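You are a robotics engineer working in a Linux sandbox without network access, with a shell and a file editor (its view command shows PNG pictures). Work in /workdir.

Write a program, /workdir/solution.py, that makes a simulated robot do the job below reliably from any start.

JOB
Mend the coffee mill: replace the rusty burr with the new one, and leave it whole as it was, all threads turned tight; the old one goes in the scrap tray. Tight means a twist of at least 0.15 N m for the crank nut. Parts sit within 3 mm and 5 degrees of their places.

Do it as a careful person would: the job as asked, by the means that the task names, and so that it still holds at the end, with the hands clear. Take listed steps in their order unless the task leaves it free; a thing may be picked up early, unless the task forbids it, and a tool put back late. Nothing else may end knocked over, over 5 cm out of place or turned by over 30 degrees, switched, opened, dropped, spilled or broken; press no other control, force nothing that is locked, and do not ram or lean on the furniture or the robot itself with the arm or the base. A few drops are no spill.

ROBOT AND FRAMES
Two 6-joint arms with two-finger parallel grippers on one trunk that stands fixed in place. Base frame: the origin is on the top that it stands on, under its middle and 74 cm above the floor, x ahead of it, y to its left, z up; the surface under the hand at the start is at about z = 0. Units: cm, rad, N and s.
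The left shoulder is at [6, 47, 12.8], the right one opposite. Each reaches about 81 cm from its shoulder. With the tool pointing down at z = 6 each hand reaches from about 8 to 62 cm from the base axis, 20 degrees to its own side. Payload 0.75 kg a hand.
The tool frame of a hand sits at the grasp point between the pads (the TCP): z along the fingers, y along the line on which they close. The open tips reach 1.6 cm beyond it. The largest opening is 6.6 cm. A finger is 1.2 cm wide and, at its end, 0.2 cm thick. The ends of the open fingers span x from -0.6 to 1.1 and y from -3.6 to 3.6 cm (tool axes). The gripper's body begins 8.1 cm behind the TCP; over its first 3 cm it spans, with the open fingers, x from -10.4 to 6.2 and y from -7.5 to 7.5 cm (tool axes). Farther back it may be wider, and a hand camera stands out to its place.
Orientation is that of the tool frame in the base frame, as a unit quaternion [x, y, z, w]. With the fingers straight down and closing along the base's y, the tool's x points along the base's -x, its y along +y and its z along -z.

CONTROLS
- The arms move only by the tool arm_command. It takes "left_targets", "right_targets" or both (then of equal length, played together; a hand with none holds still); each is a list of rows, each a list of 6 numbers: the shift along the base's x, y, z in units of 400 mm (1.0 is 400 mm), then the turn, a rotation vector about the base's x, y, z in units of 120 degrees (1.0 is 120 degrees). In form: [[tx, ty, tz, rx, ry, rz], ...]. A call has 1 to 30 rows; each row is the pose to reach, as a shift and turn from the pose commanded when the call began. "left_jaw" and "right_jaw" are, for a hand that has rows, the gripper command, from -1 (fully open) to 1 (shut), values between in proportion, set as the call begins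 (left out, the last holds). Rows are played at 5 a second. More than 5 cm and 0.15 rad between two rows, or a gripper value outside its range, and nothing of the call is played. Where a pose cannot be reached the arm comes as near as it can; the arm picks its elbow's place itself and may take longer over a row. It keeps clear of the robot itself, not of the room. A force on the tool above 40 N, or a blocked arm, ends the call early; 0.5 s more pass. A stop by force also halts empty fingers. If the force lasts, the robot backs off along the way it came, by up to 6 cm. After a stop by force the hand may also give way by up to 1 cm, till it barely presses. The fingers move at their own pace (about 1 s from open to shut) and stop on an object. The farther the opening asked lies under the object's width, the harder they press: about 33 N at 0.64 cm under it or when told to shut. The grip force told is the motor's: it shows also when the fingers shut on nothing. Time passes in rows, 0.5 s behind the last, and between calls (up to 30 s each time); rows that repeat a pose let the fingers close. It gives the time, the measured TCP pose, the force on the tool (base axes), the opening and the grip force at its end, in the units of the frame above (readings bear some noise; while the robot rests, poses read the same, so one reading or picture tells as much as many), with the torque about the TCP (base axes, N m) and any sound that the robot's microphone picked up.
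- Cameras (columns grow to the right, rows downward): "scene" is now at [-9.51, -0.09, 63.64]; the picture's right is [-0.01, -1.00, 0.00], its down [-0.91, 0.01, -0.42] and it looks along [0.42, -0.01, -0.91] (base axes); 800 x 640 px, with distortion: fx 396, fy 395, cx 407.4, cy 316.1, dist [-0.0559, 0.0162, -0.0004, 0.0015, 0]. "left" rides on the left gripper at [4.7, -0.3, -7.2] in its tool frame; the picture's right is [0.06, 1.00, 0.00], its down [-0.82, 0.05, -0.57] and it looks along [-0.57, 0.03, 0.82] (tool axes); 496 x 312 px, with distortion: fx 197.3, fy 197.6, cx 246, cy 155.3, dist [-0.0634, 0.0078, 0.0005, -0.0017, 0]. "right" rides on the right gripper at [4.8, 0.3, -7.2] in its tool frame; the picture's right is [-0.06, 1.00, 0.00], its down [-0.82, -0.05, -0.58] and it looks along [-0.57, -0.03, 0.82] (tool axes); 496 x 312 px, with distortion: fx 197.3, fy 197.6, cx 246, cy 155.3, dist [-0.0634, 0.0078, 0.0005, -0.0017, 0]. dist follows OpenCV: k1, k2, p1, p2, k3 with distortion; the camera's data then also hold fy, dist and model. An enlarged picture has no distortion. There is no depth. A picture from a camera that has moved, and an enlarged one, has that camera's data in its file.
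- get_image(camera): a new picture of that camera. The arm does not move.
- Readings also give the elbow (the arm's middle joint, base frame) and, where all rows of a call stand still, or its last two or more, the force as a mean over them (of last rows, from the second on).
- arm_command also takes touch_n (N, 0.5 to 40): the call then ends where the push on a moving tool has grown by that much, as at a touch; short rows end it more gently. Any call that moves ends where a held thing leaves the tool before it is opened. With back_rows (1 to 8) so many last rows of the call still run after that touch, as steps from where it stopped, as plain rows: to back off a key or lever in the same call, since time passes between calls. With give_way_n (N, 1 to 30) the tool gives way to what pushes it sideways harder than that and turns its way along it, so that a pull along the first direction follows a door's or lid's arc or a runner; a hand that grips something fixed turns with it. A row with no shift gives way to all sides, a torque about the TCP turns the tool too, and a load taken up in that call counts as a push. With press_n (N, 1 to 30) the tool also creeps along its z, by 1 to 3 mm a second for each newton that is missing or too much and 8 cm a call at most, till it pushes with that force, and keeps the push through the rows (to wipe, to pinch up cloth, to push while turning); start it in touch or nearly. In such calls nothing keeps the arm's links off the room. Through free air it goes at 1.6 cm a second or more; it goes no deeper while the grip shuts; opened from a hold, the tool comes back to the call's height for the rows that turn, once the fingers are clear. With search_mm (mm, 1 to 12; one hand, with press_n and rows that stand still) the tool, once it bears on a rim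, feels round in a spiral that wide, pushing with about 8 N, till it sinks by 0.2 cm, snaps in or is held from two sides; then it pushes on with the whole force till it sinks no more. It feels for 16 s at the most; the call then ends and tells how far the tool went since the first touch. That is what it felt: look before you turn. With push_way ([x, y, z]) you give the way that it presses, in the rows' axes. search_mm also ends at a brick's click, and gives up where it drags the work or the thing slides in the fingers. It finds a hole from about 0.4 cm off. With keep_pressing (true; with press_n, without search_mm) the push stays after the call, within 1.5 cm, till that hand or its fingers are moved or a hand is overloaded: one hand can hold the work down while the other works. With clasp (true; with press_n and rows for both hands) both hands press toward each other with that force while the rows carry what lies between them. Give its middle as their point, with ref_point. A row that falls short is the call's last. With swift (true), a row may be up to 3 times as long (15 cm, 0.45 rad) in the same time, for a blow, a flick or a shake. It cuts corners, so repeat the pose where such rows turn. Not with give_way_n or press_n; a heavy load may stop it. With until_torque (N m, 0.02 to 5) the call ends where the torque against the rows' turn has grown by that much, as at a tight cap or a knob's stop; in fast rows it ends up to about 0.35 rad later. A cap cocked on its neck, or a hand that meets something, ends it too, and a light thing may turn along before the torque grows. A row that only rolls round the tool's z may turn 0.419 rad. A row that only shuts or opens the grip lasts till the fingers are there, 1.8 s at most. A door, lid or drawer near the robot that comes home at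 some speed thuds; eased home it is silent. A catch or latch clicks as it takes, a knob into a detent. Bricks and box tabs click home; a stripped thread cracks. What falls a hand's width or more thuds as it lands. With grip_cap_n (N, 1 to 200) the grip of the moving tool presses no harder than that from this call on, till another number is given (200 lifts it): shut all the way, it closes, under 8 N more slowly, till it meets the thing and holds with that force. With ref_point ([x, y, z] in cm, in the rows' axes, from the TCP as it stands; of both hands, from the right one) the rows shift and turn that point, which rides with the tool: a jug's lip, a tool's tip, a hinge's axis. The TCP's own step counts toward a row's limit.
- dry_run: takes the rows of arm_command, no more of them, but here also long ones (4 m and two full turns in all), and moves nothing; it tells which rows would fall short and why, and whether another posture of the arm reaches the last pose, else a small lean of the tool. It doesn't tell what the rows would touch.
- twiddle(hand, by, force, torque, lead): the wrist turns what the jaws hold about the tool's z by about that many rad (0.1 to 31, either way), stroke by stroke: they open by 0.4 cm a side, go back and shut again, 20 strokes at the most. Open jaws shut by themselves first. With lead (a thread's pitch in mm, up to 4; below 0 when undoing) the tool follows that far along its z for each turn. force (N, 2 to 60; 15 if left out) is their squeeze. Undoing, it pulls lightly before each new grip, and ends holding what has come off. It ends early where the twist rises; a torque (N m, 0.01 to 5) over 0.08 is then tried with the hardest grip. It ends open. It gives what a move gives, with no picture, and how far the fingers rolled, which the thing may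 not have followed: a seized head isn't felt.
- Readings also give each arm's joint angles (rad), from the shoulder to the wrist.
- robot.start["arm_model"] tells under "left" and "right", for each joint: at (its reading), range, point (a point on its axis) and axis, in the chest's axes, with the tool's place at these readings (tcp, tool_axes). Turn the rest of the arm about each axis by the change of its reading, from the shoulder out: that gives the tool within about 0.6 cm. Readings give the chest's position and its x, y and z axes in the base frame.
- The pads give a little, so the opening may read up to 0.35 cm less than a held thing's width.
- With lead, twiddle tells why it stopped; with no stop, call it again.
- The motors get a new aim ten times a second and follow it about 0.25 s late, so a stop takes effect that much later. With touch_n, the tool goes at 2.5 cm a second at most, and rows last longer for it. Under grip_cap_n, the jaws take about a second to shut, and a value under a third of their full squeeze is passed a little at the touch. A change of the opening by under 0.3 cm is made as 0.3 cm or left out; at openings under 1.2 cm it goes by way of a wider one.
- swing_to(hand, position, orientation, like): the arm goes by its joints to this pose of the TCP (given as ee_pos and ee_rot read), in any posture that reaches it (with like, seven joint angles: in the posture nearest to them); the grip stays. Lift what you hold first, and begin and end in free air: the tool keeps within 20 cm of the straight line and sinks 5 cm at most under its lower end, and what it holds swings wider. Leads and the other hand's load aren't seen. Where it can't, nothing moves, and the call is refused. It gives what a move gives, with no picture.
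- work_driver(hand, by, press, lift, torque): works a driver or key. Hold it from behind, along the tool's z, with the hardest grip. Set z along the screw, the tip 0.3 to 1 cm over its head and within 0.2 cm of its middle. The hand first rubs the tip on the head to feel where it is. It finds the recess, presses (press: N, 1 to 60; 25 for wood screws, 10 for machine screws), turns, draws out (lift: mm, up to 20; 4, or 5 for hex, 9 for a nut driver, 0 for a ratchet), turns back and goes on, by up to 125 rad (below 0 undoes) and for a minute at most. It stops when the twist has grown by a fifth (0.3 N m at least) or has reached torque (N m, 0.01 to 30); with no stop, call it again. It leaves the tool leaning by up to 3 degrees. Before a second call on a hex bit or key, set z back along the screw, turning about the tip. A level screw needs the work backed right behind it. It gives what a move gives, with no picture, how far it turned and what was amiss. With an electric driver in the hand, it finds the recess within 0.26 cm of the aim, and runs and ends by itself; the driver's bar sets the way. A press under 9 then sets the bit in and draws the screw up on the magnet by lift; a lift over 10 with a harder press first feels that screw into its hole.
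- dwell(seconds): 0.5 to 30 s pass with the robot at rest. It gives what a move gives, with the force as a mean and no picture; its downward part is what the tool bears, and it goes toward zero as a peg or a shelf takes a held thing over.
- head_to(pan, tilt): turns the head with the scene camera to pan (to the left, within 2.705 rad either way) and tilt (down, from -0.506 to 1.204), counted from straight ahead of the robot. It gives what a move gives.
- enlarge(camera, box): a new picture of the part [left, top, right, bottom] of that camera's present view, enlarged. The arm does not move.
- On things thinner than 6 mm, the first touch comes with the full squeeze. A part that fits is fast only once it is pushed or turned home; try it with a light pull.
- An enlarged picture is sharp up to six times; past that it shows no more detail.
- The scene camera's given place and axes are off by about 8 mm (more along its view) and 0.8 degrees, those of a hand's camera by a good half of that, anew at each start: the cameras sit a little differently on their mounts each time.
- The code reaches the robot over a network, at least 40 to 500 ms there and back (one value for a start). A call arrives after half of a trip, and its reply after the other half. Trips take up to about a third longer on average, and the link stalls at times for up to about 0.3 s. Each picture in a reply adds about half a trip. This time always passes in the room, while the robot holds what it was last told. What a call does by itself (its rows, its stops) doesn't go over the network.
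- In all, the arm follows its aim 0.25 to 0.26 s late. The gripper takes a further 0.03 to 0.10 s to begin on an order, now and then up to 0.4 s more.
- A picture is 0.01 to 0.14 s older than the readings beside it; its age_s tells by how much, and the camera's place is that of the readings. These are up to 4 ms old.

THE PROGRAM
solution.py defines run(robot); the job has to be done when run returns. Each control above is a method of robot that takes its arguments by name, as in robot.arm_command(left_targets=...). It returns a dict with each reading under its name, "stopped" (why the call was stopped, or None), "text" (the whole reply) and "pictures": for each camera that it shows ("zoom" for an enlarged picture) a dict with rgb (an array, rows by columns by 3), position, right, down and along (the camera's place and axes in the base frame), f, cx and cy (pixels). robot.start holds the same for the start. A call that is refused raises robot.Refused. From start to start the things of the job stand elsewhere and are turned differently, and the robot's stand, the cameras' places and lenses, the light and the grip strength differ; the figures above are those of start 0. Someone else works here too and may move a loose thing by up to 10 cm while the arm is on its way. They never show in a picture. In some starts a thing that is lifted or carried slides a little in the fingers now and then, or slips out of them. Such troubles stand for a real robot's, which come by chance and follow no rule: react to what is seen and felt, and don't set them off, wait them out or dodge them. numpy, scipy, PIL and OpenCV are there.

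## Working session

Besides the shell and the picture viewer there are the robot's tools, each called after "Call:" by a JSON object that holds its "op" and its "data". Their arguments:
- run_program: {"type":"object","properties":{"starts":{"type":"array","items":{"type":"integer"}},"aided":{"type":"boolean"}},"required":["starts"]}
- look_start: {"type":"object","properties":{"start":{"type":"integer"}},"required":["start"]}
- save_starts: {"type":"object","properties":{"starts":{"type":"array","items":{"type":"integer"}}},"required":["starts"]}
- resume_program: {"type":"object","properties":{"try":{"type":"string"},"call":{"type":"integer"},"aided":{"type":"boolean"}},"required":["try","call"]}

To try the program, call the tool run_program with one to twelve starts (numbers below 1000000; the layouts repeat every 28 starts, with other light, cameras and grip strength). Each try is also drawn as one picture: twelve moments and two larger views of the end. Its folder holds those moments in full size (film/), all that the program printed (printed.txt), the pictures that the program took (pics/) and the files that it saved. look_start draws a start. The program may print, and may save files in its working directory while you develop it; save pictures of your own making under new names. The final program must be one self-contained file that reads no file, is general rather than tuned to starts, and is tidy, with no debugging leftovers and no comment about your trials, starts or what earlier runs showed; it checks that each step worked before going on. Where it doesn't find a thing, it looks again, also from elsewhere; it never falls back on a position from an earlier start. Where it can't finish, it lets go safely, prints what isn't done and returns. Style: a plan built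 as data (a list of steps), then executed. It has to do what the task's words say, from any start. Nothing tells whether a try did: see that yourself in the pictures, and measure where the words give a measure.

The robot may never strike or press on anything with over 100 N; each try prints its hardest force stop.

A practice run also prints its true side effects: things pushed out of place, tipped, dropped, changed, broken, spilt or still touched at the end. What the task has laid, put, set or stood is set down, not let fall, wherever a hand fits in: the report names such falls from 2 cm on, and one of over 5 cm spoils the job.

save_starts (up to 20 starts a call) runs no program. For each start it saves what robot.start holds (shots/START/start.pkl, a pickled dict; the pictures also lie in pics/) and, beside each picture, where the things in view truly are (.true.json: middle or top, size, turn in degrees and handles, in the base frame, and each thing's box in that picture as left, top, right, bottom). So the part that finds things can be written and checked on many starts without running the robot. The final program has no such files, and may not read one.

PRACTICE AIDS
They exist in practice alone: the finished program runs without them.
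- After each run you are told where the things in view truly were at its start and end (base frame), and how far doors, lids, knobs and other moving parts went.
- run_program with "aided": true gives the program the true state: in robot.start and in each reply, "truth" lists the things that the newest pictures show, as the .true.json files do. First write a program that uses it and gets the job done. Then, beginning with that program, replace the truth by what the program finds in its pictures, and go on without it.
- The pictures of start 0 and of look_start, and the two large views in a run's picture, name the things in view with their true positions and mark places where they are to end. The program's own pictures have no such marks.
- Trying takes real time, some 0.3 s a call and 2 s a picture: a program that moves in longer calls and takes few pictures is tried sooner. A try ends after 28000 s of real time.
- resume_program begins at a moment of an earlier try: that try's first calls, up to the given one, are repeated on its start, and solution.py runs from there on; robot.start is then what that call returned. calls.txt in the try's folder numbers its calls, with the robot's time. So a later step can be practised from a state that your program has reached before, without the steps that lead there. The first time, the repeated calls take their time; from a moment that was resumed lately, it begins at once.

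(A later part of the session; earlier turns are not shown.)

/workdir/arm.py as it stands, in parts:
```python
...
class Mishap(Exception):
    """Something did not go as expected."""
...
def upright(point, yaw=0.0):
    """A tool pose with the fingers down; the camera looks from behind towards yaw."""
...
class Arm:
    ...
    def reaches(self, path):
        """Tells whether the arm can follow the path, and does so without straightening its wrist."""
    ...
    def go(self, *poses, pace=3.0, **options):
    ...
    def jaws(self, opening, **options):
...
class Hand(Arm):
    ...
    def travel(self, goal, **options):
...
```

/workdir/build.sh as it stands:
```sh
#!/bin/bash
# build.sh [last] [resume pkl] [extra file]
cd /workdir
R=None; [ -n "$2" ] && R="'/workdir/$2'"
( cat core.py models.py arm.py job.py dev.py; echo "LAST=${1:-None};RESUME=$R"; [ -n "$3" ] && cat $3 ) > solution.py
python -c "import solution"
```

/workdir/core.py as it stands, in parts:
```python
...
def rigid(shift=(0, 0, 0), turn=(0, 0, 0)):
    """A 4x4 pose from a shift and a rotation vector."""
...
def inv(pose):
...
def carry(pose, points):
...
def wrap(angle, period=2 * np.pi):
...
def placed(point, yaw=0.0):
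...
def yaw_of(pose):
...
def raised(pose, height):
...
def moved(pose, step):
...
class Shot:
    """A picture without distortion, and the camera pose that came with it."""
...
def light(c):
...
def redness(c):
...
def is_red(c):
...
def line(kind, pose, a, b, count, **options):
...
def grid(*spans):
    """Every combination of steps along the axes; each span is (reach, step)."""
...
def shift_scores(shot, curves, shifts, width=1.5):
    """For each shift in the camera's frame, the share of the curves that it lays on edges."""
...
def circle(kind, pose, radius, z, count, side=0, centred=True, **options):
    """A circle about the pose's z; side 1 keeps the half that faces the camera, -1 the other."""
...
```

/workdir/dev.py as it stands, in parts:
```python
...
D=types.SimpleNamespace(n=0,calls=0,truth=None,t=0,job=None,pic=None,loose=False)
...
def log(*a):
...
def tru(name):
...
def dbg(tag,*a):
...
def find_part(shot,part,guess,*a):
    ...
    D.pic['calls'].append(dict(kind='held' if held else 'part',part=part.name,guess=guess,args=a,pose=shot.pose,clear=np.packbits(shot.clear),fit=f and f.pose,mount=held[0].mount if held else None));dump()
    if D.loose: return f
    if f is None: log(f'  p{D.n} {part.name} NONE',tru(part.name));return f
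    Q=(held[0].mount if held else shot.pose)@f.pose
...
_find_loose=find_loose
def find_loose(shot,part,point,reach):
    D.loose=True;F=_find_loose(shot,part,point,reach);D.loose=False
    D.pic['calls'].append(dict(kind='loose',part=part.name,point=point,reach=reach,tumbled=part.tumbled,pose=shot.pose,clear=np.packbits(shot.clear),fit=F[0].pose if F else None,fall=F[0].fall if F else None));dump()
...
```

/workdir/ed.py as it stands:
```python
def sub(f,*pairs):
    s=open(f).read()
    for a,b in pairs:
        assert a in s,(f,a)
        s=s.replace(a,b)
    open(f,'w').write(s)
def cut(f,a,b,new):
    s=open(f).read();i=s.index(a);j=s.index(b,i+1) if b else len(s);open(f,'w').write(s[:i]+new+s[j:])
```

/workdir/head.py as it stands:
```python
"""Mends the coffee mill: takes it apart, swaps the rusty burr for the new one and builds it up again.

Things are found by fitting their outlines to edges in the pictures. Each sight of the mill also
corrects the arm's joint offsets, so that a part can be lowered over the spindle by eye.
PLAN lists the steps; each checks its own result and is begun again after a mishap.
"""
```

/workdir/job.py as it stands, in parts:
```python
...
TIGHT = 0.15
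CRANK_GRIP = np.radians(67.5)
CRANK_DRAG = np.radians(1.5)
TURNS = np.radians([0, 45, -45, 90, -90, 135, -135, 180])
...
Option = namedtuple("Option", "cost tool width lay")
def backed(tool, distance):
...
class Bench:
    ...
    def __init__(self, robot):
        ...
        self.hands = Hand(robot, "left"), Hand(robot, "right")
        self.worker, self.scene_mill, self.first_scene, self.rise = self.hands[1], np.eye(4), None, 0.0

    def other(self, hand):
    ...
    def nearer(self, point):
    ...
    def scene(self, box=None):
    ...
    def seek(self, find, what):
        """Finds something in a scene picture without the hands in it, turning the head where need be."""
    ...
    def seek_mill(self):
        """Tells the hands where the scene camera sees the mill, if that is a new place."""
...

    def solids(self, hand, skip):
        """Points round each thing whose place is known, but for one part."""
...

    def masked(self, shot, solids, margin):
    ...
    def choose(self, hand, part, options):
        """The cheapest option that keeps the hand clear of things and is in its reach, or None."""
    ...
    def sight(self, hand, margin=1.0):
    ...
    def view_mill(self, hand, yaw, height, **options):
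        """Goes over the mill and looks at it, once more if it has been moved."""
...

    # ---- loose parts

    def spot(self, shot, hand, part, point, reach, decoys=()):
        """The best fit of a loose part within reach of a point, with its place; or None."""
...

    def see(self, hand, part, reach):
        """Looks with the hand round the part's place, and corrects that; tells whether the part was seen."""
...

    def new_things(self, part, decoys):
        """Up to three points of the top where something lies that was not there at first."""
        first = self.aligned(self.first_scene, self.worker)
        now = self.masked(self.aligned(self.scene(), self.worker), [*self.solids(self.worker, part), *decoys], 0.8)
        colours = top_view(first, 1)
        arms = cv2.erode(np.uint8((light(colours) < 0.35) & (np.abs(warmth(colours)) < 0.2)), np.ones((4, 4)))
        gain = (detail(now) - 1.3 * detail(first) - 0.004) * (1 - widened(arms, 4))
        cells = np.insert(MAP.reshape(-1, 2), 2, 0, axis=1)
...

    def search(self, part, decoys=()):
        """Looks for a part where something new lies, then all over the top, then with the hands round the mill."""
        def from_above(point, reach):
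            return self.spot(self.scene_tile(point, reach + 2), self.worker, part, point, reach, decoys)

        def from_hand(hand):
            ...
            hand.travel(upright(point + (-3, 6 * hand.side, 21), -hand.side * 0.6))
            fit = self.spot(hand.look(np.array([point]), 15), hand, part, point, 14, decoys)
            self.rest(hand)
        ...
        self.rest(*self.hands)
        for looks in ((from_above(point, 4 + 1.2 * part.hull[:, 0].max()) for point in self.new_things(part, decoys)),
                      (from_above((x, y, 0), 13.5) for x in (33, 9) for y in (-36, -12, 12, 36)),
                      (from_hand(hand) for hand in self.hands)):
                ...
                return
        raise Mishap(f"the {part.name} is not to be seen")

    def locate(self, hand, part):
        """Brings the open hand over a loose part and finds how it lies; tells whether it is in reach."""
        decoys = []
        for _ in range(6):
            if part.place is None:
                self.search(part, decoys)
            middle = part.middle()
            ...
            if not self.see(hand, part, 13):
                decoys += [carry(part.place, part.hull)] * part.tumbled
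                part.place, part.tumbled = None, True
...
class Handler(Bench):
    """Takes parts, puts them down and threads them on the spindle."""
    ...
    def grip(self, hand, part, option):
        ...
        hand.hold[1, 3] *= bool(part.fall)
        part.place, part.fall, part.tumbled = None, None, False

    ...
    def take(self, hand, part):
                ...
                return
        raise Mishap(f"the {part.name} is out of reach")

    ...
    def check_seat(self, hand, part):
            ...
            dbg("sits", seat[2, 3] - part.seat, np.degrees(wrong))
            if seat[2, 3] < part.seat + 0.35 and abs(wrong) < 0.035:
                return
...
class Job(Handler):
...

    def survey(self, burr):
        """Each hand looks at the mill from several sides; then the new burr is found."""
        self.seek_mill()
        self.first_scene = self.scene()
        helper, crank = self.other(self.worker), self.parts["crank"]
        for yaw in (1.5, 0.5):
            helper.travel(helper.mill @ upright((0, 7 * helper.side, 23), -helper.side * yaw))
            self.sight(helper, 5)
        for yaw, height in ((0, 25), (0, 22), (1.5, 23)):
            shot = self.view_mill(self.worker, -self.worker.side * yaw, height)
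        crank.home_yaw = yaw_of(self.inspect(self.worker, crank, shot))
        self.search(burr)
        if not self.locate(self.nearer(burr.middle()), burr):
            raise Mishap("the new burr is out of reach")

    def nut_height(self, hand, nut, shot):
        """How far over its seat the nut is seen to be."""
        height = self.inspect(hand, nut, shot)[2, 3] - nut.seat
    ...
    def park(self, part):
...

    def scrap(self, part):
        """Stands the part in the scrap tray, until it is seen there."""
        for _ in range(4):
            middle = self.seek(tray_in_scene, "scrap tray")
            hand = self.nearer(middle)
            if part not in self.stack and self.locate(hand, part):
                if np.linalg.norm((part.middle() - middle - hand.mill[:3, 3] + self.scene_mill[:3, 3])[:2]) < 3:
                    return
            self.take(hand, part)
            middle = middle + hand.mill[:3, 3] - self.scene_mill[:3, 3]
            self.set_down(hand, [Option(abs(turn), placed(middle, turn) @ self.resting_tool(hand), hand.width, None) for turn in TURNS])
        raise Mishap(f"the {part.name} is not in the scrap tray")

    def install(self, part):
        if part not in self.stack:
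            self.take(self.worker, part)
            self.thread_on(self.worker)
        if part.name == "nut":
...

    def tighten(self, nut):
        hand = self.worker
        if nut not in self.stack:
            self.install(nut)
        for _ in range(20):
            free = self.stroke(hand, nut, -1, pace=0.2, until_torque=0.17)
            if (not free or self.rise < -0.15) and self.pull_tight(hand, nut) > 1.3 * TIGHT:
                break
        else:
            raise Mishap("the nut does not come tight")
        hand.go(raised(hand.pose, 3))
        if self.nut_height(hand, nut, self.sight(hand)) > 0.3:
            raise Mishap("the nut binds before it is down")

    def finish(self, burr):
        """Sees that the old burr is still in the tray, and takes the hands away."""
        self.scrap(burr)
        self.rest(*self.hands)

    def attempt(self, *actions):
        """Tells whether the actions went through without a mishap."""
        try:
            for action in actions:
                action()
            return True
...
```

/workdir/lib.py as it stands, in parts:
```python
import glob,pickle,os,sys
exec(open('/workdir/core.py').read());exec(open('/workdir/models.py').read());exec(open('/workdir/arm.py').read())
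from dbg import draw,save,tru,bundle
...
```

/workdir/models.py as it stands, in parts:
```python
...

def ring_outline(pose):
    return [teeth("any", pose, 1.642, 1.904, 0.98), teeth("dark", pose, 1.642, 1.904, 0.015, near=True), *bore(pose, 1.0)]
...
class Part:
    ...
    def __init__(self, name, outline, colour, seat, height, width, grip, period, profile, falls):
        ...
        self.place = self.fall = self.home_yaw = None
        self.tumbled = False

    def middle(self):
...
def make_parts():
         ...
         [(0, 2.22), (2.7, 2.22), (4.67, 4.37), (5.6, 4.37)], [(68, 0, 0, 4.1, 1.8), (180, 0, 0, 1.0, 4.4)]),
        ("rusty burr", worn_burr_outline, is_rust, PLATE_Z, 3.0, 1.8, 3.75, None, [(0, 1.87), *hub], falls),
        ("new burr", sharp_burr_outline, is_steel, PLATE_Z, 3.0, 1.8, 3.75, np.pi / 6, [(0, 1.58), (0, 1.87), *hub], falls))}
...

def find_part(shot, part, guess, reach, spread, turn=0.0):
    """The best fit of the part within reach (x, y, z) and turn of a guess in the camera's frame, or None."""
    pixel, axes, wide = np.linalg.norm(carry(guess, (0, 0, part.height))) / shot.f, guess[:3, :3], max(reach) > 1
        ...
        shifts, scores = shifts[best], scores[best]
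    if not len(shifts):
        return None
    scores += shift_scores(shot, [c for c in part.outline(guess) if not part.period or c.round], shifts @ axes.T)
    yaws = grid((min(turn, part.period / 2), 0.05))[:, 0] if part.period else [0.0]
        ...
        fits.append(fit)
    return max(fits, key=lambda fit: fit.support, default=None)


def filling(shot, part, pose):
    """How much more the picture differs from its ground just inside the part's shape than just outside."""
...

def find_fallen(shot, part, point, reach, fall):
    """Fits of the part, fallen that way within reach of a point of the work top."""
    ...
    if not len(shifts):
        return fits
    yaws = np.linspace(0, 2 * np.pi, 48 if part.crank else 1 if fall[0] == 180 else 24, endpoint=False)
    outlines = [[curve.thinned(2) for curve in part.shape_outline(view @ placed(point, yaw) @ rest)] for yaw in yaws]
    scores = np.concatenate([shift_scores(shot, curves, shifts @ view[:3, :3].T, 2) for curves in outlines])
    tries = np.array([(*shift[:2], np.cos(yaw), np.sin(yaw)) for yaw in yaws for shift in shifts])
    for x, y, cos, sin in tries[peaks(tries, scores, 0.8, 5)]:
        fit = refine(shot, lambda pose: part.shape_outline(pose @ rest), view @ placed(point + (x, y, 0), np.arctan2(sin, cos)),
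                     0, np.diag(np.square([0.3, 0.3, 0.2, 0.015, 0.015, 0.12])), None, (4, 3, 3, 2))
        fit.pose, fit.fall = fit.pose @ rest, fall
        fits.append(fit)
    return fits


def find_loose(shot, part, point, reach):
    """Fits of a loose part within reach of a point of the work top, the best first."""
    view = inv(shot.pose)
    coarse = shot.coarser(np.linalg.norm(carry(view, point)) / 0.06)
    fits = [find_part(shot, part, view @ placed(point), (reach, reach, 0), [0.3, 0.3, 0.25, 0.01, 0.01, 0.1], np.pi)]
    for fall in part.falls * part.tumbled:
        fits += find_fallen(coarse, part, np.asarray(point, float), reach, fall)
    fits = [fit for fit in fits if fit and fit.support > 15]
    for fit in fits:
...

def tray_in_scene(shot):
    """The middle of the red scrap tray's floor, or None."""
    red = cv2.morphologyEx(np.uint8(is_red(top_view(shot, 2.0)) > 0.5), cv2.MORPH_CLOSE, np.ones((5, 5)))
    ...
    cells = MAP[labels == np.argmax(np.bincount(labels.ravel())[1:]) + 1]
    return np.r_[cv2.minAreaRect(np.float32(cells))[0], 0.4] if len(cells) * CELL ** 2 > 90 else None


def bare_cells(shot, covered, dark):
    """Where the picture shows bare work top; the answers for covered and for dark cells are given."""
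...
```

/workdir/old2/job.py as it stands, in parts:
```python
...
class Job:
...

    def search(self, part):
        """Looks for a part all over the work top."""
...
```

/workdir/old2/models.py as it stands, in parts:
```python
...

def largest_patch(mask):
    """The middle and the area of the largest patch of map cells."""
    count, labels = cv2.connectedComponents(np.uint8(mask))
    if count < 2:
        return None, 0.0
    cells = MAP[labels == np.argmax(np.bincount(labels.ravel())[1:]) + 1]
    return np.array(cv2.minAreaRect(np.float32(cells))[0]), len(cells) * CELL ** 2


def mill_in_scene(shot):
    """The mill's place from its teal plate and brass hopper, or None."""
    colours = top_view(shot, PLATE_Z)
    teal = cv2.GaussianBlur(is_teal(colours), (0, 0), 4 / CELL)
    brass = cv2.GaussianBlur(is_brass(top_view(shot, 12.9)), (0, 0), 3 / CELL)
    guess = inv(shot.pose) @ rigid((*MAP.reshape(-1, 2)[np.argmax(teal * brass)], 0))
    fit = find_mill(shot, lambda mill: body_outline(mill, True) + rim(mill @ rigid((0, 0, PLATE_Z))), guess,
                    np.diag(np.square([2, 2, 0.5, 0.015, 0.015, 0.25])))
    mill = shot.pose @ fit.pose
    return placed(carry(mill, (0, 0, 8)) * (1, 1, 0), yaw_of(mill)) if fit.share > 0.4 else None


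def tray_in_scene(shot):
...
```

```bash
cd /workdir && python - <<'E'
from ed import *
sub('models.py',
('''def ring_outline(pose):''','''def clamped_crank_outline(pose):
    """What shows of the crank under the tight nut."""
    return [line("any", pose, (0.638, 3.4, 0.766), (0.638, 1.5, 0.766), 16),
            line("any", pose, (-0.638, 1.5, 0.766), (-0.638, 3.4, 0.766), 16),
            circle("warm", pose @ rigid((0, KNOB_REACH, 0)), 0.84, 2.513, 32, -1, False, swell=0.3)]


def ring_outline(pose):'''),
('''        self.tumbled = False
''','''        self.tumbled, self.decoys = False, []
'''),
('''def find_part(shot, part, guess, reach, spread, turn=0.0):
    """The best fit of the part within reach (x, y, z) and turn of a guess in the camera's frame, or None."""''',
'''def standing_fits(shot, part, guess, reach, spread, turn):
    """Fits of the part within reach (x, y, z) and turn of a guess in the camera's frame."""'''),
('''    if not len(shifts):
        return None
    scores += shift''','''    if not len(shifts):
        return []
    scores += shift'''),
('''    return max(fits, key=lambda fit: fit.support, default=None)


def filling''','''    return fits


def find_part(shot, part, guess, reach, spread, turn):
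    return max(standing_fits(shot, part, guess, reach, spread, turn), key=lambda fit: fit.support, default=None)


def find_clamped_crank(shot, seat):
    """Fits the crank's turn about its seat, which is given in the camera's frame."""
    near = grid((0.06, 0.06), (0.06, 0.06), (0, 1)) @ seat[:3, :3].T
    guess = max((seat @ placed((0, 0, 0), yaw) for yaw in np.arange(-np.pi, np.pi, 0.03)),
                key=lambda pose: shift_scores(shot, clamped_crank_outline(pose), near).max())
    return refine(shot, clamped_crank_outline, guess, 0, np.diag(np.square([0.03, 0.03, 0.05, 0.005, 0.005, 0.1])))


def filling'''),
('def find_fallen(','def fallen_fits('),('fits += find_fallen(','fits += fallen_fits('),
('''    fits = [find_part(shot, part, view @ placed(point), (reach, reach, 0), [0.3, 0.3, 0.25, 0.01, 0.01, 0.1], np.pi)]''',
'''    fits = standing_fits(shot, part, view @ placed(point), (reach, reach, 0), [0.3, 0.3, 0.25, 0.01, 0.01, 0.1], np.pi)'''),
('if fit and fit.support > 15]','if fit.support > 15]'))
cut('models.py','def tray_in_scene','def bare_cells','''def largest_patch(mask):
    """The convex hull of the mask's largest patch."""
    labels, hull = cv2.connectedComponents(np.uint8(mask))[1], np.zeros(mask.shape, np.uint8)
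    if labels.any():
        cells = np.argwhere(labels == np.argmax(np.bincount(labels.ravel())[1:]) + 1)
        cv2.fillConvexPoly(hull, cv2.convexHull(np.int32(cells[:, ::-1])), 1)
    return hull > 0


def tray_in_scene(shot):
    """The middle of the red scrap tray's floor and whether a thing lies in it; or None."""
    colours = top_view(shot, 2.0)
    tray = largest_patch(cv2.morphologyEx(np.uint8(is_red(colours) > 0.5), cv2.MORPH_CLOSE, np.ones((5, 5))))
    if tray.sum() * CELL ** 2 < 120:
        return None
    thing = (distance_transform_edt(tray) * CELL > 1.3) & (redness(colours) < 0.75) & (light(colours) < 0.58)
    thing = cv2.morphologyEx(np.uint8(thing), cv2.MORPH_OPEN, np.ones((2, 2)))
    return np.r_[cv2.minAreaRect(np.float32(MAP[tray]))[0], 0.4], thing.sum() * CELL ** 2 > 3


''')
sub('job.py',
('CRANK_DRAG = np.radians(1.5)','CRANK_DRAG = np.radians(2)'),
('''        self.worker, self.scene_mill, self.first_scene, self.rise = self.hands[1], np.eye(4), None, 0.0
''','''        self.worker, self.scene_mill, self.first_scene, self.work_top = self.hands[1], np.eye(4), None, None
        self.rise, self.resets = 0.0, 0
'''),
('''    def solids(self, hand, skip):''','''    def map_work_top(self):
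        """Keeps a picture of the scene as it is at first, and the cells on which a part can lie."""
        self.first_scene = self.scene()
        self.work_top = largest_patch(bare_cells(self.first_scene, False, False)) & (np.linalg.norm(MAP, axis=-1) > 5)
        for hand in self.hands:
            self.work_top &= np.linalg.norm(MAP - hand.shoulder[:2], axis=-1) > 9

    def solids(self, hand, skip):'''),
('''    # ---- loose parts
''','''    def crank_turn(self, hand):
        """How the crank stands in the mill's frame while the nut clamps it."""
        for yaw in (-0.6, 0.0, 0.9):
            shot = self.view_mill(hand, yaw, 24.5, opening=6.6)
            fit = find_clamped_crank(shot, inv(shot.pose) @ raised(hand.mill, self.parts["crank"].seat))
            dbg("crank", fit.share, fit.support, np.degrees(yaw_of(inv(hand.mill) @ shot.pose @ fit.pose)), tru("crank"))
            if fit.share > 0.45 and fit.support > 18:
                return yaw_of(inv(hand.mill) @ shot.pose @ fit.pose)
        raise Mishap("the crank is not to be seen")

    # ---- loose parts
'''))
cut('job.py','    def spot(','    def see(','''    def spot(self, shot, hand, part, point, reach):
        """The best fit of a loose part within reach of a point, with its place; or None."""
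        for fit in find_loose(self.masked(shot, self.solids(hand, part) + part.decoys, 0.1), part, point, reach):
            fit.place = shot.pose @ fit.pose
            if fit.score > 0.55 and self.work_top[cells_of(carry(fit.place, part.hull.mean(axis=0)))]:
                return fit
        return None

''')
sub('job.py',
('def new_things(self, part, decoys):','def new_things(self, part):'),
('[*self.solids(self.worker, part), *decoys], 0.8)','self.solids(self.worker, part) + part.decoys, 0.8)'),
('* (1 - widened(arms, 4))','* (1 - widened(arms, 3)) * self.work_top'),
('def search(self, part, decoys=()):','def search(self, part):'),
('point, reach, decoys)','point, reach)'),('point, 14, decoys)','point, 14)'),('self.new_things(part, decoys)','self.new_things(part)'),
('(from_above((x, y, 0), 13.5) for x in (33, 9) for y in (-36, -12, 12, 36))','(from_above((x, y, 0), 15) for x in (34, 8) for y in (-41, -14, 14, 41))'),
('''                return
        raise Mishap(f"the {part.name} is not to be seen")''','''                return
        part.decoys = []
        raise Mishap(f"the {part.name} is not to be seen")'''),
('''        decoys = []
        for _ in range(6):
            if part.place is None:
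                self.search(part, decoys)''','''        for _ in range(6):
            if part.place is None:
                self.search(part)'''),
('decoys += [carry(part.place, part.hull)] * part.tumbled','part.decoys += [carry(part.place, part.hull)] * part.tumbled'),
('part.place, part.fall, part.tumbled = None, None, False','part.place, part.fall, part.tumbled, part.decoys = None, None, False, []'),
('''        raise Mishap(f"the {part.name} is out of reach")''','''        if part not in self.stack:
            part.place, part.decoys = None, [*part.decoys, carry(part.place, part.hull)]
        raise Mishap(f"the {part.name} is out of reach")'''),
('abs(wrong) < 0.035:','abs(wrong) < (0.03 if part.crank else 0.05):'))
cut('job.py','    def survey(','    def nut_height','''    def survey(self, burr):
        """Each hand looks at the mill from several sides; then the new burr is found."""
        self.seek_mill()
        self.map_work_top()
        helper = self.other(self.worker)
        for yaw in (1.5, 0.5):
            helper.travel(helper.mill @ upright((0, 7 * helper.side, 23), -helper.side * yaw))
            self.sight(helper, 5)
        for yaw, height in ((0, 25), (0, 22), (1.5, 23)):
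            self.view_mill(self.worker, -self.worker.side * yaw, height)
        self.parts["crank"].home_yaw, burr.home_yaw = self.crank_turn(self.worker), 0.0
        self.search(burr)
        if not self.locate(self.nearer(burr.middle()), burr):
            burr.decoys.append(carry(burr.place, burr.hull))
            raise Mishap("the new burr is out of reach")

''')
cut('job.py','    def scrap(','    def install','''    def scrap(self, part):
        """Stands the part in the scrap tray, until it is seen there."""
        for _ in range(4):
            middle, filled = self.seek(tray_in_scene, "scrap tray")
            dbg("tray", middle, filled)
            if filled and part not in self.stack:
                return
            hand = self.nearer(middle)
            self.take(hand, part)
            middle = (tray_in_scene(self.scene()) or [middle])[0] + hand.mill[:3, 3] - self.scene_mill[:3, 3]
            self.set_down(hand, [Option(abs(turn), placed(middle, turn) @ self.resting_tool(hand), hand.width, None) for turn in TURNS])
        raise Mishap(f"the {part.name} is not in the scrap tray")

''')
cut('job.py','    def tighten(','    def finish','''    def tighten(self, nut):
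        """Turns the nut down and tight; begins anew if the crank has been dragged from its place."""
        hand, crank = self.worker, self.parts["crank"]
        if nut not in self.stack:
            self.check_seat(hand, crank)
            self.install(nut)
        for _ in range(20):
            free = self.stroke(hand, nut, -1, pace=0.2, until_torque=0.17)
            if (not free or self.rise < -0.15) and self.pull_tight(hand, nut) > 1.3 * TIGHT:
                break
        else:
            raise Mishap("the nut does not come tight")
        hand.go(raised(hand.pose, 3))
        if self.nut_height(hand, nut, self.sight(hand)) > 0.3:
            raise Mishap("the nut binds before it is down")
        self.rise = 0.0
        if abs(wrap(self.crank_turn(hand) - crank.home_yaw)) > np.radians(4):
            self.resets += 1
            if self.resets > 2:
                raise Mishap("the crank does not point as it did")
            self.park(nut)
            self.tighten(nut)

''')
sub('dev.py',("    if D.loose: return f\n",""),("D.loose=True;F=_find_loose(shot,part,point,reach);D.loose=False","F=_find_loose(shot,part,point,reach)"))
E
cat > t39.py <<'E'
from lib import *
src=open('models.py').read();exec(src[src.index('def tray_in_scene'):src.index('def bare_cells')].replace('CELL ** 2 > 3','CELL ** 2').replace('[0], 0.4],','[0], 0.4], tray.sum()*CELL**2,'))
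A={0:[],1:[]};ims=[]
for r,i,p in each('0[23]*'):
    if 'dist' not in p or not p.get('tag','').endswith(' s') or not p['truth']: continue
    t=tru(p,'rusty burr');tr=tru(p,'scrap tray')
    if not t or not tr: continue
    o=tray_in_scene(Shot(p));inside=np.linalg.norm(np.subtract(t['centre'],tr['centre'])[:2])<6 and t['centre'][2]<3
    if o is None: print(r,i,'none',p['tag']);continue
    e=np.linalg.norm(o[0][:2]-tr['centre'][:2])
    A[int(inside)].append((o[2],o[1],e))
    if (o[2]>1.5)!=inside or (inside and o[2]<5) or e>2.2: print(r,i,inside,o,p['tag'],round(e,1))
for k,v in A.items(): print(k,len(v),np.percentile(v,[0,5,50,95,100],axis=0).T)
E
python t39.py | tail -40
```

```text
023_start3 34 none park crank s
023_start4 23 False (array([29.7 , 35.42,  0.4 ]), np.float64(186.72000000000003), np.float64(4.48)) park nut s 1.8
023_start4 28 False (array([29.7 , 35.42,  0.4 ]), np.float64(184.48000000000005), np.float64(5.440000000000001)) park crank s 1.8
023_start4 35 False (array([29.67, 35.42,  0.4 ]), np.float64(184.16000000000003), np.float64(5.120000000000001)) park ring s 1.8
023_start4 40 False (array([29.75, 35.39,  0.4 ]), np.float64(188.32000000000005), np.float64(4.960000000000001)) park sleeve s 1.8
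023_start9 40 False (array([24.8, 36.6,  0.4]), np.float64(123.68000000000002), np.float64(12.320000000000002)) park ring s 1.4
026_start4 23 False (array([29.7 , 35.42,  0.4 ]), np.float64(186.72000000000003), np.float64(4.48)) park nut s 1.8
026_start4 28 False (array([29.74, 35.41,  0.4 ]), np.float64(183.36000000000004), np.float64(5.440000000000001)) park crank s 1.8
026_start4 35 False (array([29.67, 35.42,  0.4 ]), np.float64(184.48000000000005), np.float64(4.960000000000001)) park ring s 1.8
026_start4 40 False (array([29.67, 35.42,  0.4 ]), np.float64(186.08000000000004), np.float64(3.6800000000000006)) park sleeve s 1.8
027_start2 55 False (array([23.43, 36.95,  0.4 ]), np.float64(149.12000000000003), np.float64(8.640000000000002)) park ring s 1.9
029_start4 31 False (array([29.7 , 35.42,  0.4 ]), np.float64(184.96000000000004), np.float64(5.280000000000001)) park nut s 1.8
029_start4 36 False (array([29.74, 35.41,  0.4 ]), np.float64(185.28000000000003), np.float64(4.640000000000001)) park crank s 1.8
029_start4 43 False (array([29.66, 35.39,  0.4 ]), np.float64(185.92000000000004), np.float64(4.000000000000001)) park ring s 1.8
029_start4 48 False (array([29.75, 35.39,  0.4 ]), np.float64(186.88000000000002), np.float64(1.6000000000000003)) park sleeve s 1.8
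0 312 [[  0.     0.     0.     0.    12.32]
 [123.68 171.68 181.12 195.43 196.64]
 [  0.05   0.35   1.16   1.98   2.06]]
1 77 [[  9.92  10.53  11.68  12.67  13.28]
 [173.76 178.08 180.96 195.04 195.2 ]
 [  0.07   0.07   1.36   2.16   2.16]]
```

```bash
cd /workdir && python - <<'E'
from ed import *
sub('models.py',('thing.sum() * CELL ** 2 > 3','thing.sum() * CELL ** 2 > 4.5'))
sub('job.py',('middle = (tray_in_scene(self.scene()) or [middle])[0] + hand.mill','middle = middle + hand.mill'))
E
cat > x3.py <<'E'

_set_down=Handler.set_down
DROPPED=set()
def set_down(s,hand,options):
    part=hand.part
    if part.name in DROPPED: return _set_down(s,hand,options)
    DROPPED.add(part.name)
    rng=np.random.default_rng(int(abs(hand.read[0,3])*1e4)+len(DROPPED))
    if part.name=='rusty burr':
        DROPPED.discard(part.name);part.name='rusty burr';D.rust=getattr(D,'rust',0)+1
        if D.rust>1: return _set_down(s,hand,options)
    option=s.choose(hand,part,options)
    hand.travel(raised(option.tool,4))
    for k in range(10):
        a=rng.uniform(0,6.28);goal=moved(raised(option.tool,2.5),np.r_[0,0,0,.95*np.cos(a),.95*np.sin(a),0])
        goal[2,3]+=max(0,1-carry(goal,hand_points(6))[:,2].min(),1-carry(goal@hand.hold,part.hull)[:,2].min())
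        if hand.reaches(hand.line(hand.pose,goal,2)): break
    hand.go(goal);hand.jaws(6.6);hand.part=None;part.place=None;part.tumbled=True
    hand.go(backed(hand.pose,4));hand.go(raised(option.tool,9))
    log('DROPPED',part.name)
Handler.set_down=set_down
_install=Job.install
def install(s,part):
    if part.name=='new burr' and part.name not in DROPPED:
        s.take(s.worker,part);s.put_aside(s.worker)
    _install(s,part)
Job.install=install
E
./build.sh 16
```

```text
(no output)
```

Call:
{"op": "run_program", "data": {"starts": [29,41,42,43,44,45], "aided": true}}

```text
start 29: the program ran to its end; ended at 755 s after 460 calls; force stops 0; side effects: none; picture: runs/031_start29/film.png
truly, at the start (base frame, cm): coffee mill middle [14.5, -5.0, 8.6], turned 90.0 degrees; new burr middle [20.1, -49.4, 1.5], turned -177.0 degrees; bean hopper middle [14.5, -5.0, 10.1], turned 90.0 degrees; setting ring middle [14.5, -5.0, 14.0], turned 90.0 degrees; mill crank middle [14.5, -2.8, 16.0], turned 90.0 degrees; crank nut middle [14.5, -5.0, 16.7], turned 90.0 degrees; rusty burr middle [14.5, -5.0, 8.8], turned 90.0 degrees; scrap tray top [30.0, 26.9, 0.4], turned 94.0 degrees; scrap tray middle [30.0, 26.9, 1.3], turned 94.0 degrees; spares tray middle [20.7, -34.4, 0.8], turned 109.0 degrees
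truly, at the end (base frame, cm): coffee mill middle [14.4, -5.7, 8.6], turned 90.0 degrees; new burr middle [14.4, -5.7, 8.8], turned 180.0 degrees; bean hopper middle [14.5, -5.7, 10.1], turned 91.0 degrees; setting ring middle [14.4, -5.7, 14.0], turned 89.0 degrees; mill crank middle [14.4, -3.5, 16.0], turned 91.0 degrees; crank nut middle [14.4, -5.7, 16.7], turned -33.0 degrees; rusty burr middle [31.1, 27.7, 1.9], turned 89.0 degrees; scrap tray top [30.0, 26.9, 0.4], turned 94.0 degrees; spares tray middle [20.7, -34.4, 0.8], turned 109.0 degrees; scrap tray middle [30.0, 26.9, 1.3], turned 94.0 degrees
mishap: stopped in row 5 (right hand): the held thing left the tool; the commanded pose is now the measured one

start 41: the program ran to its end; ended at 675 s after 426 calls; force stops 0; side effects: none; picture: runs/031_start41/film.png
truly, at the start (base frame, cm): coffee mill middle [14.5, 5.0, 8.6], turned 90.0 degrees; new burr middle [34.0, -21.2, 1.5], turned -8.0 degrees; bean hopper middle [14.5, 5.0, 10.1], turned 90.0 degrees; setting ring middle [14.5, 5.0, 14.0], turned 90.0 degrees; mill crank middle [14.5, 7.2, 16.0], turned 90.0 degrees; crank nut middle [14.5, 5.0, 16.7], turned 90.0 degrees; rusty burr middle [14.5, 5.0, 8.8], turned 90.0 degrees; scrap tray top [25.0, 39.5, 0.4], turned 66.0 degrees; scrap tray middle [25.0, 39.5, 1.3], turned 66.0 degrees; spares tray middle [14.0, -26.3, 0.8], turned 91.0 degrees
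truly, at the end (base frame, cm): coffee mill middle [14.5, 5.0, 8.6], turned 90.0 degrees; new burr middle [14.5, 4.9, 8.8], turned 0.0 degrees; bean hopper middle [14.4, 5.0, 10.1], turned 89.0 degrees; setting ring middle [14.5, 5.0, 14.0], turned 89.0 degrees; mill crank middle [14.4, 7.2, 16.0], turned 91.0 degrees; crank nut middle [14.5, 5.0, 16.7], turned -178.0 degrees; rusty burr middle [24.7, 40.0, 1.9], turned 90.0 degrees; scrap tray top [25.0, 39.4, 0.4], turned 66.0 degrees; scrap tray middle [25.0, 39.4, 1.3], turned 66.0 degrees; spares tray middle [14.0, -26.3, 0.8], turned 91.0 degrees

start 42: the program ran to its end; ended at 1313 s after 725 calls; force stops 0; side effects: burr nut on the floor; picture: runs/031_start42/film.png
truly, at the start (base frame, cm): coffee mill middle [14.5, 0.0, 8.6], turned 90.0 degrees; new burr middle [22.8, -31.7, 1.9], turned -110.0 degrees; bean hopper middle [14.5, 0.0, 10.1], turned 90.0 degrees; setting ring middle [14.5, 0.0, 14.0], turned 90.0 degrees; mill crank middle [14.5, 2.2, 16.0], turned 90.0 degrees; crank nut middle [14.5, 0.0, 16.7], turned 90.0 degrees; rusty burr middle [14.5, 0.0, 8.8], turned 90.0 degrees; scrap tray top [25.0, 31.3, 0.4], turned 86.0 degrees; scrap tray middle [25.0, 31.3, 1.3], turned 86.0 degrees; spares tray middle [18.8, -29.1, 0.8], turned 115.0 degrees
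truly, at the end (base frame, cm): coffee mill middle [14.5, 0.0, 8.6], turned 90.0 degrees; new burr middle [14.5, 0.1, 8.8], turned -119.0 degrees; bean hopper middle [14.5, 0.1, 10.1], turned 91.0 degrees; spacer sleeve middle [14.5, 0.1, 12.6], turned 91.0 degrees; setting ring middle [14.4, 0.0, 14.0], turned 90.0 degrees; mill crank middle [14.4, 2.3, 15.9], turned 92.0 degrees; rusty burr middle [25.3, 30.9, 1.9], turned 74.0 degrees; scrap tray top [25.2, 31.2, 0.4], turned 86.0 degrees; scrap tray middle [25.2, 31.2, 1.3], turned 86.0 degrees; spares tray middle [18.8, -29.1, 0.8], turned 115.0 degrees
mishap: the nut is not on the spindle
mishap: the fingers missed the nut
mishap: the nut is out of reach
mishap: the nut is not to be seen
mishap: the nut is not to be seen
mishap: the nut is not to be seen
mishap: the nut is not to be seen

start 43: the program ran to its end; ended at 764 s after 432 calls; force stops 0; side effects: none; picture: runs/031_start43/film.png
truly, at the start (base frame, cm): coffee mill middle [14.5, 0.0, 8.6], turned 90.0 degrees; new burr middle [14.2, -33.5, 1.9], turned -18.0 degrees; bean hopper middle [14.5, 0.0, 10.1], turned 90.0 degrees; setting ring middle [14.5, 0.0, 14.0], turned 90.0 degrees; mill crank middle [14.5, 2.2, 16.0], turned 90.0 degrees; crank nut middle [14.5, 0.0, 16.7], turned 90.0 degrees; rusty burr middle [14.5, 0.0, 8.8], turned 90.0 degrees; scrap tray top [24.2, 33.9, 0.4], turned 66.0 degrees; scrap tray middle [24.2, 33.9, 1.3], turned 66.0 degrees; spares tray middle [18.1, -32.0, 0.8], turned 64.0 degrees
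truly, at the end (base frame, cm): coffee mill middle [14.5, 0.0, 8.6], turned 90.0 degrees; new burr middle [14.5, -0.1, 8.8], turned -30.0 degrees; bean hopper middle [14.5, 0.1, 10.1], turned 89.0 degrees; setting ring middle [14.5, 0.0, 14.0], turned 89.0 degrees; mill crank middle [14.4, 2.2, 16.0], turned 91.0 degrees; crank nut middle [14.5, 0.0, 16.7], turned 3.0 degrees; rusty burr middle [22.8, 32.4, 1.9], turned 90.0 degrees; scrap tray top [24.2, 33.9, 0.4], turned 66.0 degrees; scrap tray middle [24.2, 33.9, 1.3], turned 66.0 degrees; spares tray middle [18.1, -32.0, 0.8], turned 64.0 degrees

start 44: the program ran to its end; ended at 706 s after 442 calls; force stops 0; side effects: none; picture: runs/031_start44/film.png
truly, at the start (base frame, cm): coffee mill middle [14.5, 5.0, 8.6], turned 90.0 degrees; new burr middle [24.8, -29.0, 1.9], turned -71.0 degrees; bean hopper middle [14.5, 5.0, 10.1], turned 90.0 degrees; setting ring middle [14.5, 5.0, 14.0], turned 90.0 degrees; mill crank middle [14.5, 7.2, 16.0], turned 90.0 degrees; crank nut middle [14.5, 5.0, 16.7], turned 90.0 degrees; rusty burr middle [14.5, 5.0, 8.8], turned 90.0 degrees; scrap tray top [28.0, 34.4, 0.4], turned 91.0 degrees; scrap tray middle [28.0, 34.4, 1.3], turned 91.0 degrees; spares tray middle [20.5, -29.0, 0.8], turned 120.0 degrees
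truly, at the end (base frame, cm): coffee mill middle [14.5, 5.0, 8.6], turned 90.0 degrees; new burr middle [14.5, 5.0, 8.8], turned -60.0 degrees; bean hopper middle [14.5, 5.1, 10.1], turned 89.0 degrees; setting ring middle [14.4, 5.0, 14.0], turned 89.0 degrees; mill crank middle [14.5, 7.2, 16.0], turned 90.0 degrees; crank nut middle [14.5, 5.0, 16.7], turned 156.0 degrees; rusty burr middle [27.0, 34.0, 1.9], turned 90.0 degrees; scrap tray top [28.0, 34.4, 0.4], turned 91.0 degrees; scrap tray middle [28.0, 34.4, 1.3], turned 91.0 degrees; spares tray middle [20.5, -29.0, 0.8], turned 120.0 degrees

start 45: the program ran to its end; ended at 751 s after 439 calls; force stops 0; side effects: none; picture: runs/031_start45/film.png
truly, at the start (base frame, cm): coffee mill middle [19.5, 0.0, 8.6], turned 90.0 degrees; new burr middle [29.6, -30.9, 1.9], turned 174.0 degrees; bean hopper middle [19.5, 0.0, 10.1], turned 90.0 degrees; setting ring middle [19.5, 0.0, 14.0], turned 90.0 degrees; mill crank middle [19.5, 2.2, 16.0], turned 90.0 degrees; crank nut middle [19.5, 0.0, 16.7], turned 90.0 degrees; rusty burr middle [19.5, 0.0, 8.8], turned 90.0 degrees; scrap tray top [26.6, 29.1, 0.4], turned 115.0 degrees; scrap tray middle [26.6, 29.1, 1.3], turned 115.0 degrees; spares tray middle [25.0, -33.8, 0.8], turned 82.0 degrees
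truly, at the end (base frame, cm): coffee mill middle [19.5, 0.0, 8.6], turned 90.0 degrees; new burr middle [19.5, 0.0, 8.8], turned 180.0 degrees; bean hopper middle [19.5, 0.1, 10.1], turned 91.0 degrees; setting ring middle [19.5, 0.1, 14.0], turned 89.0 degrees; mill crank middle [19.4, 2.2, 16.0], turned 92.0 degrees; crank nut middle [19.5, 0.0, 16.7], turned 47.0 degrees; rusty burr middle [26.9, 29.6, 1.9], turned 90.0 degrees; scrap tray top [26.6, 29.1, 0.4], turned 115.0 degrees; spares tray middle [25.0, -33.8, 0.8], turned 83.0 degrees; scrap tray middle [26.6, 29.1, 1.3], turned 115.0 degrees
```

```bash
cd /workdir && ls && wc -l core.py models.py arm.py job.py dev.py head.py && cat build.sh && cat final.py && ls runs | tail -20
```

```text
arm.py
build.sh
cal1.pkl
core.py
dbg.py
dev.py
dev0.py
dev1.py
dev2.py
ed.py
final.py
head.py
job.py
kin.py
layouts.txt
lg.sh
lib.py
models.py
mont.py
old
old2
pics
pm.py
rect.py
runs
shots
sol.py
solution.py
start0
t1.py
t10.py
t11.py
t12.py
t13.py
t14.py
t15.py
t16.py
t17.py
t18.py
t19.py
t2.py
t20.py
t21.py
t22.py
t23.py
t24.py
t25.py
t26.py
t27.py
t28.py
t29.py
t3.py
t30.py
t31.py
t32.py
t33.py
t34.py
t35.py
t36.py
t37.py
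t38.py
t39.py
t4.py
t5.py
t6.py
t7.py
t8.py
t9.py
v
x1.py
x2.py
x3.py
  333 core.py
  460 models.py
  256 arm.py
  756 job.py
   82 dev.py
    6 head.py
 1893 total
#!/bin/bash
# build.sh [last] [resume pkl] [extra file]
cd /workdir
R=None; [ -n "$2" ] && R="'/workdir/$2'"
( cat core.py models.py arm.py job.py dev.py; echo "LAST=${1:-None};RESUME=$R"; [ -n "$3" ] && cat $3 ) > solution.py
python -c "import solution"
import re
s=''.join(open(f).read() for f in ('head.py','core.py','models.py','arm.py','job.py'))
s=re.sub(r'(?m)^ *dbg\(.*\n','',s)
assert 'dbg' not in s
open('solution.py','w').write(s)
027_start7
028_start7
029_start11
029_start18
029_start4
029_start9
030_start18
030_start29
030_start30
030_start31
030_start33
030_start35
030_start38
030_start40
031_start29
031_start41
031_start42
031_start43
031_start44
031_start45
```

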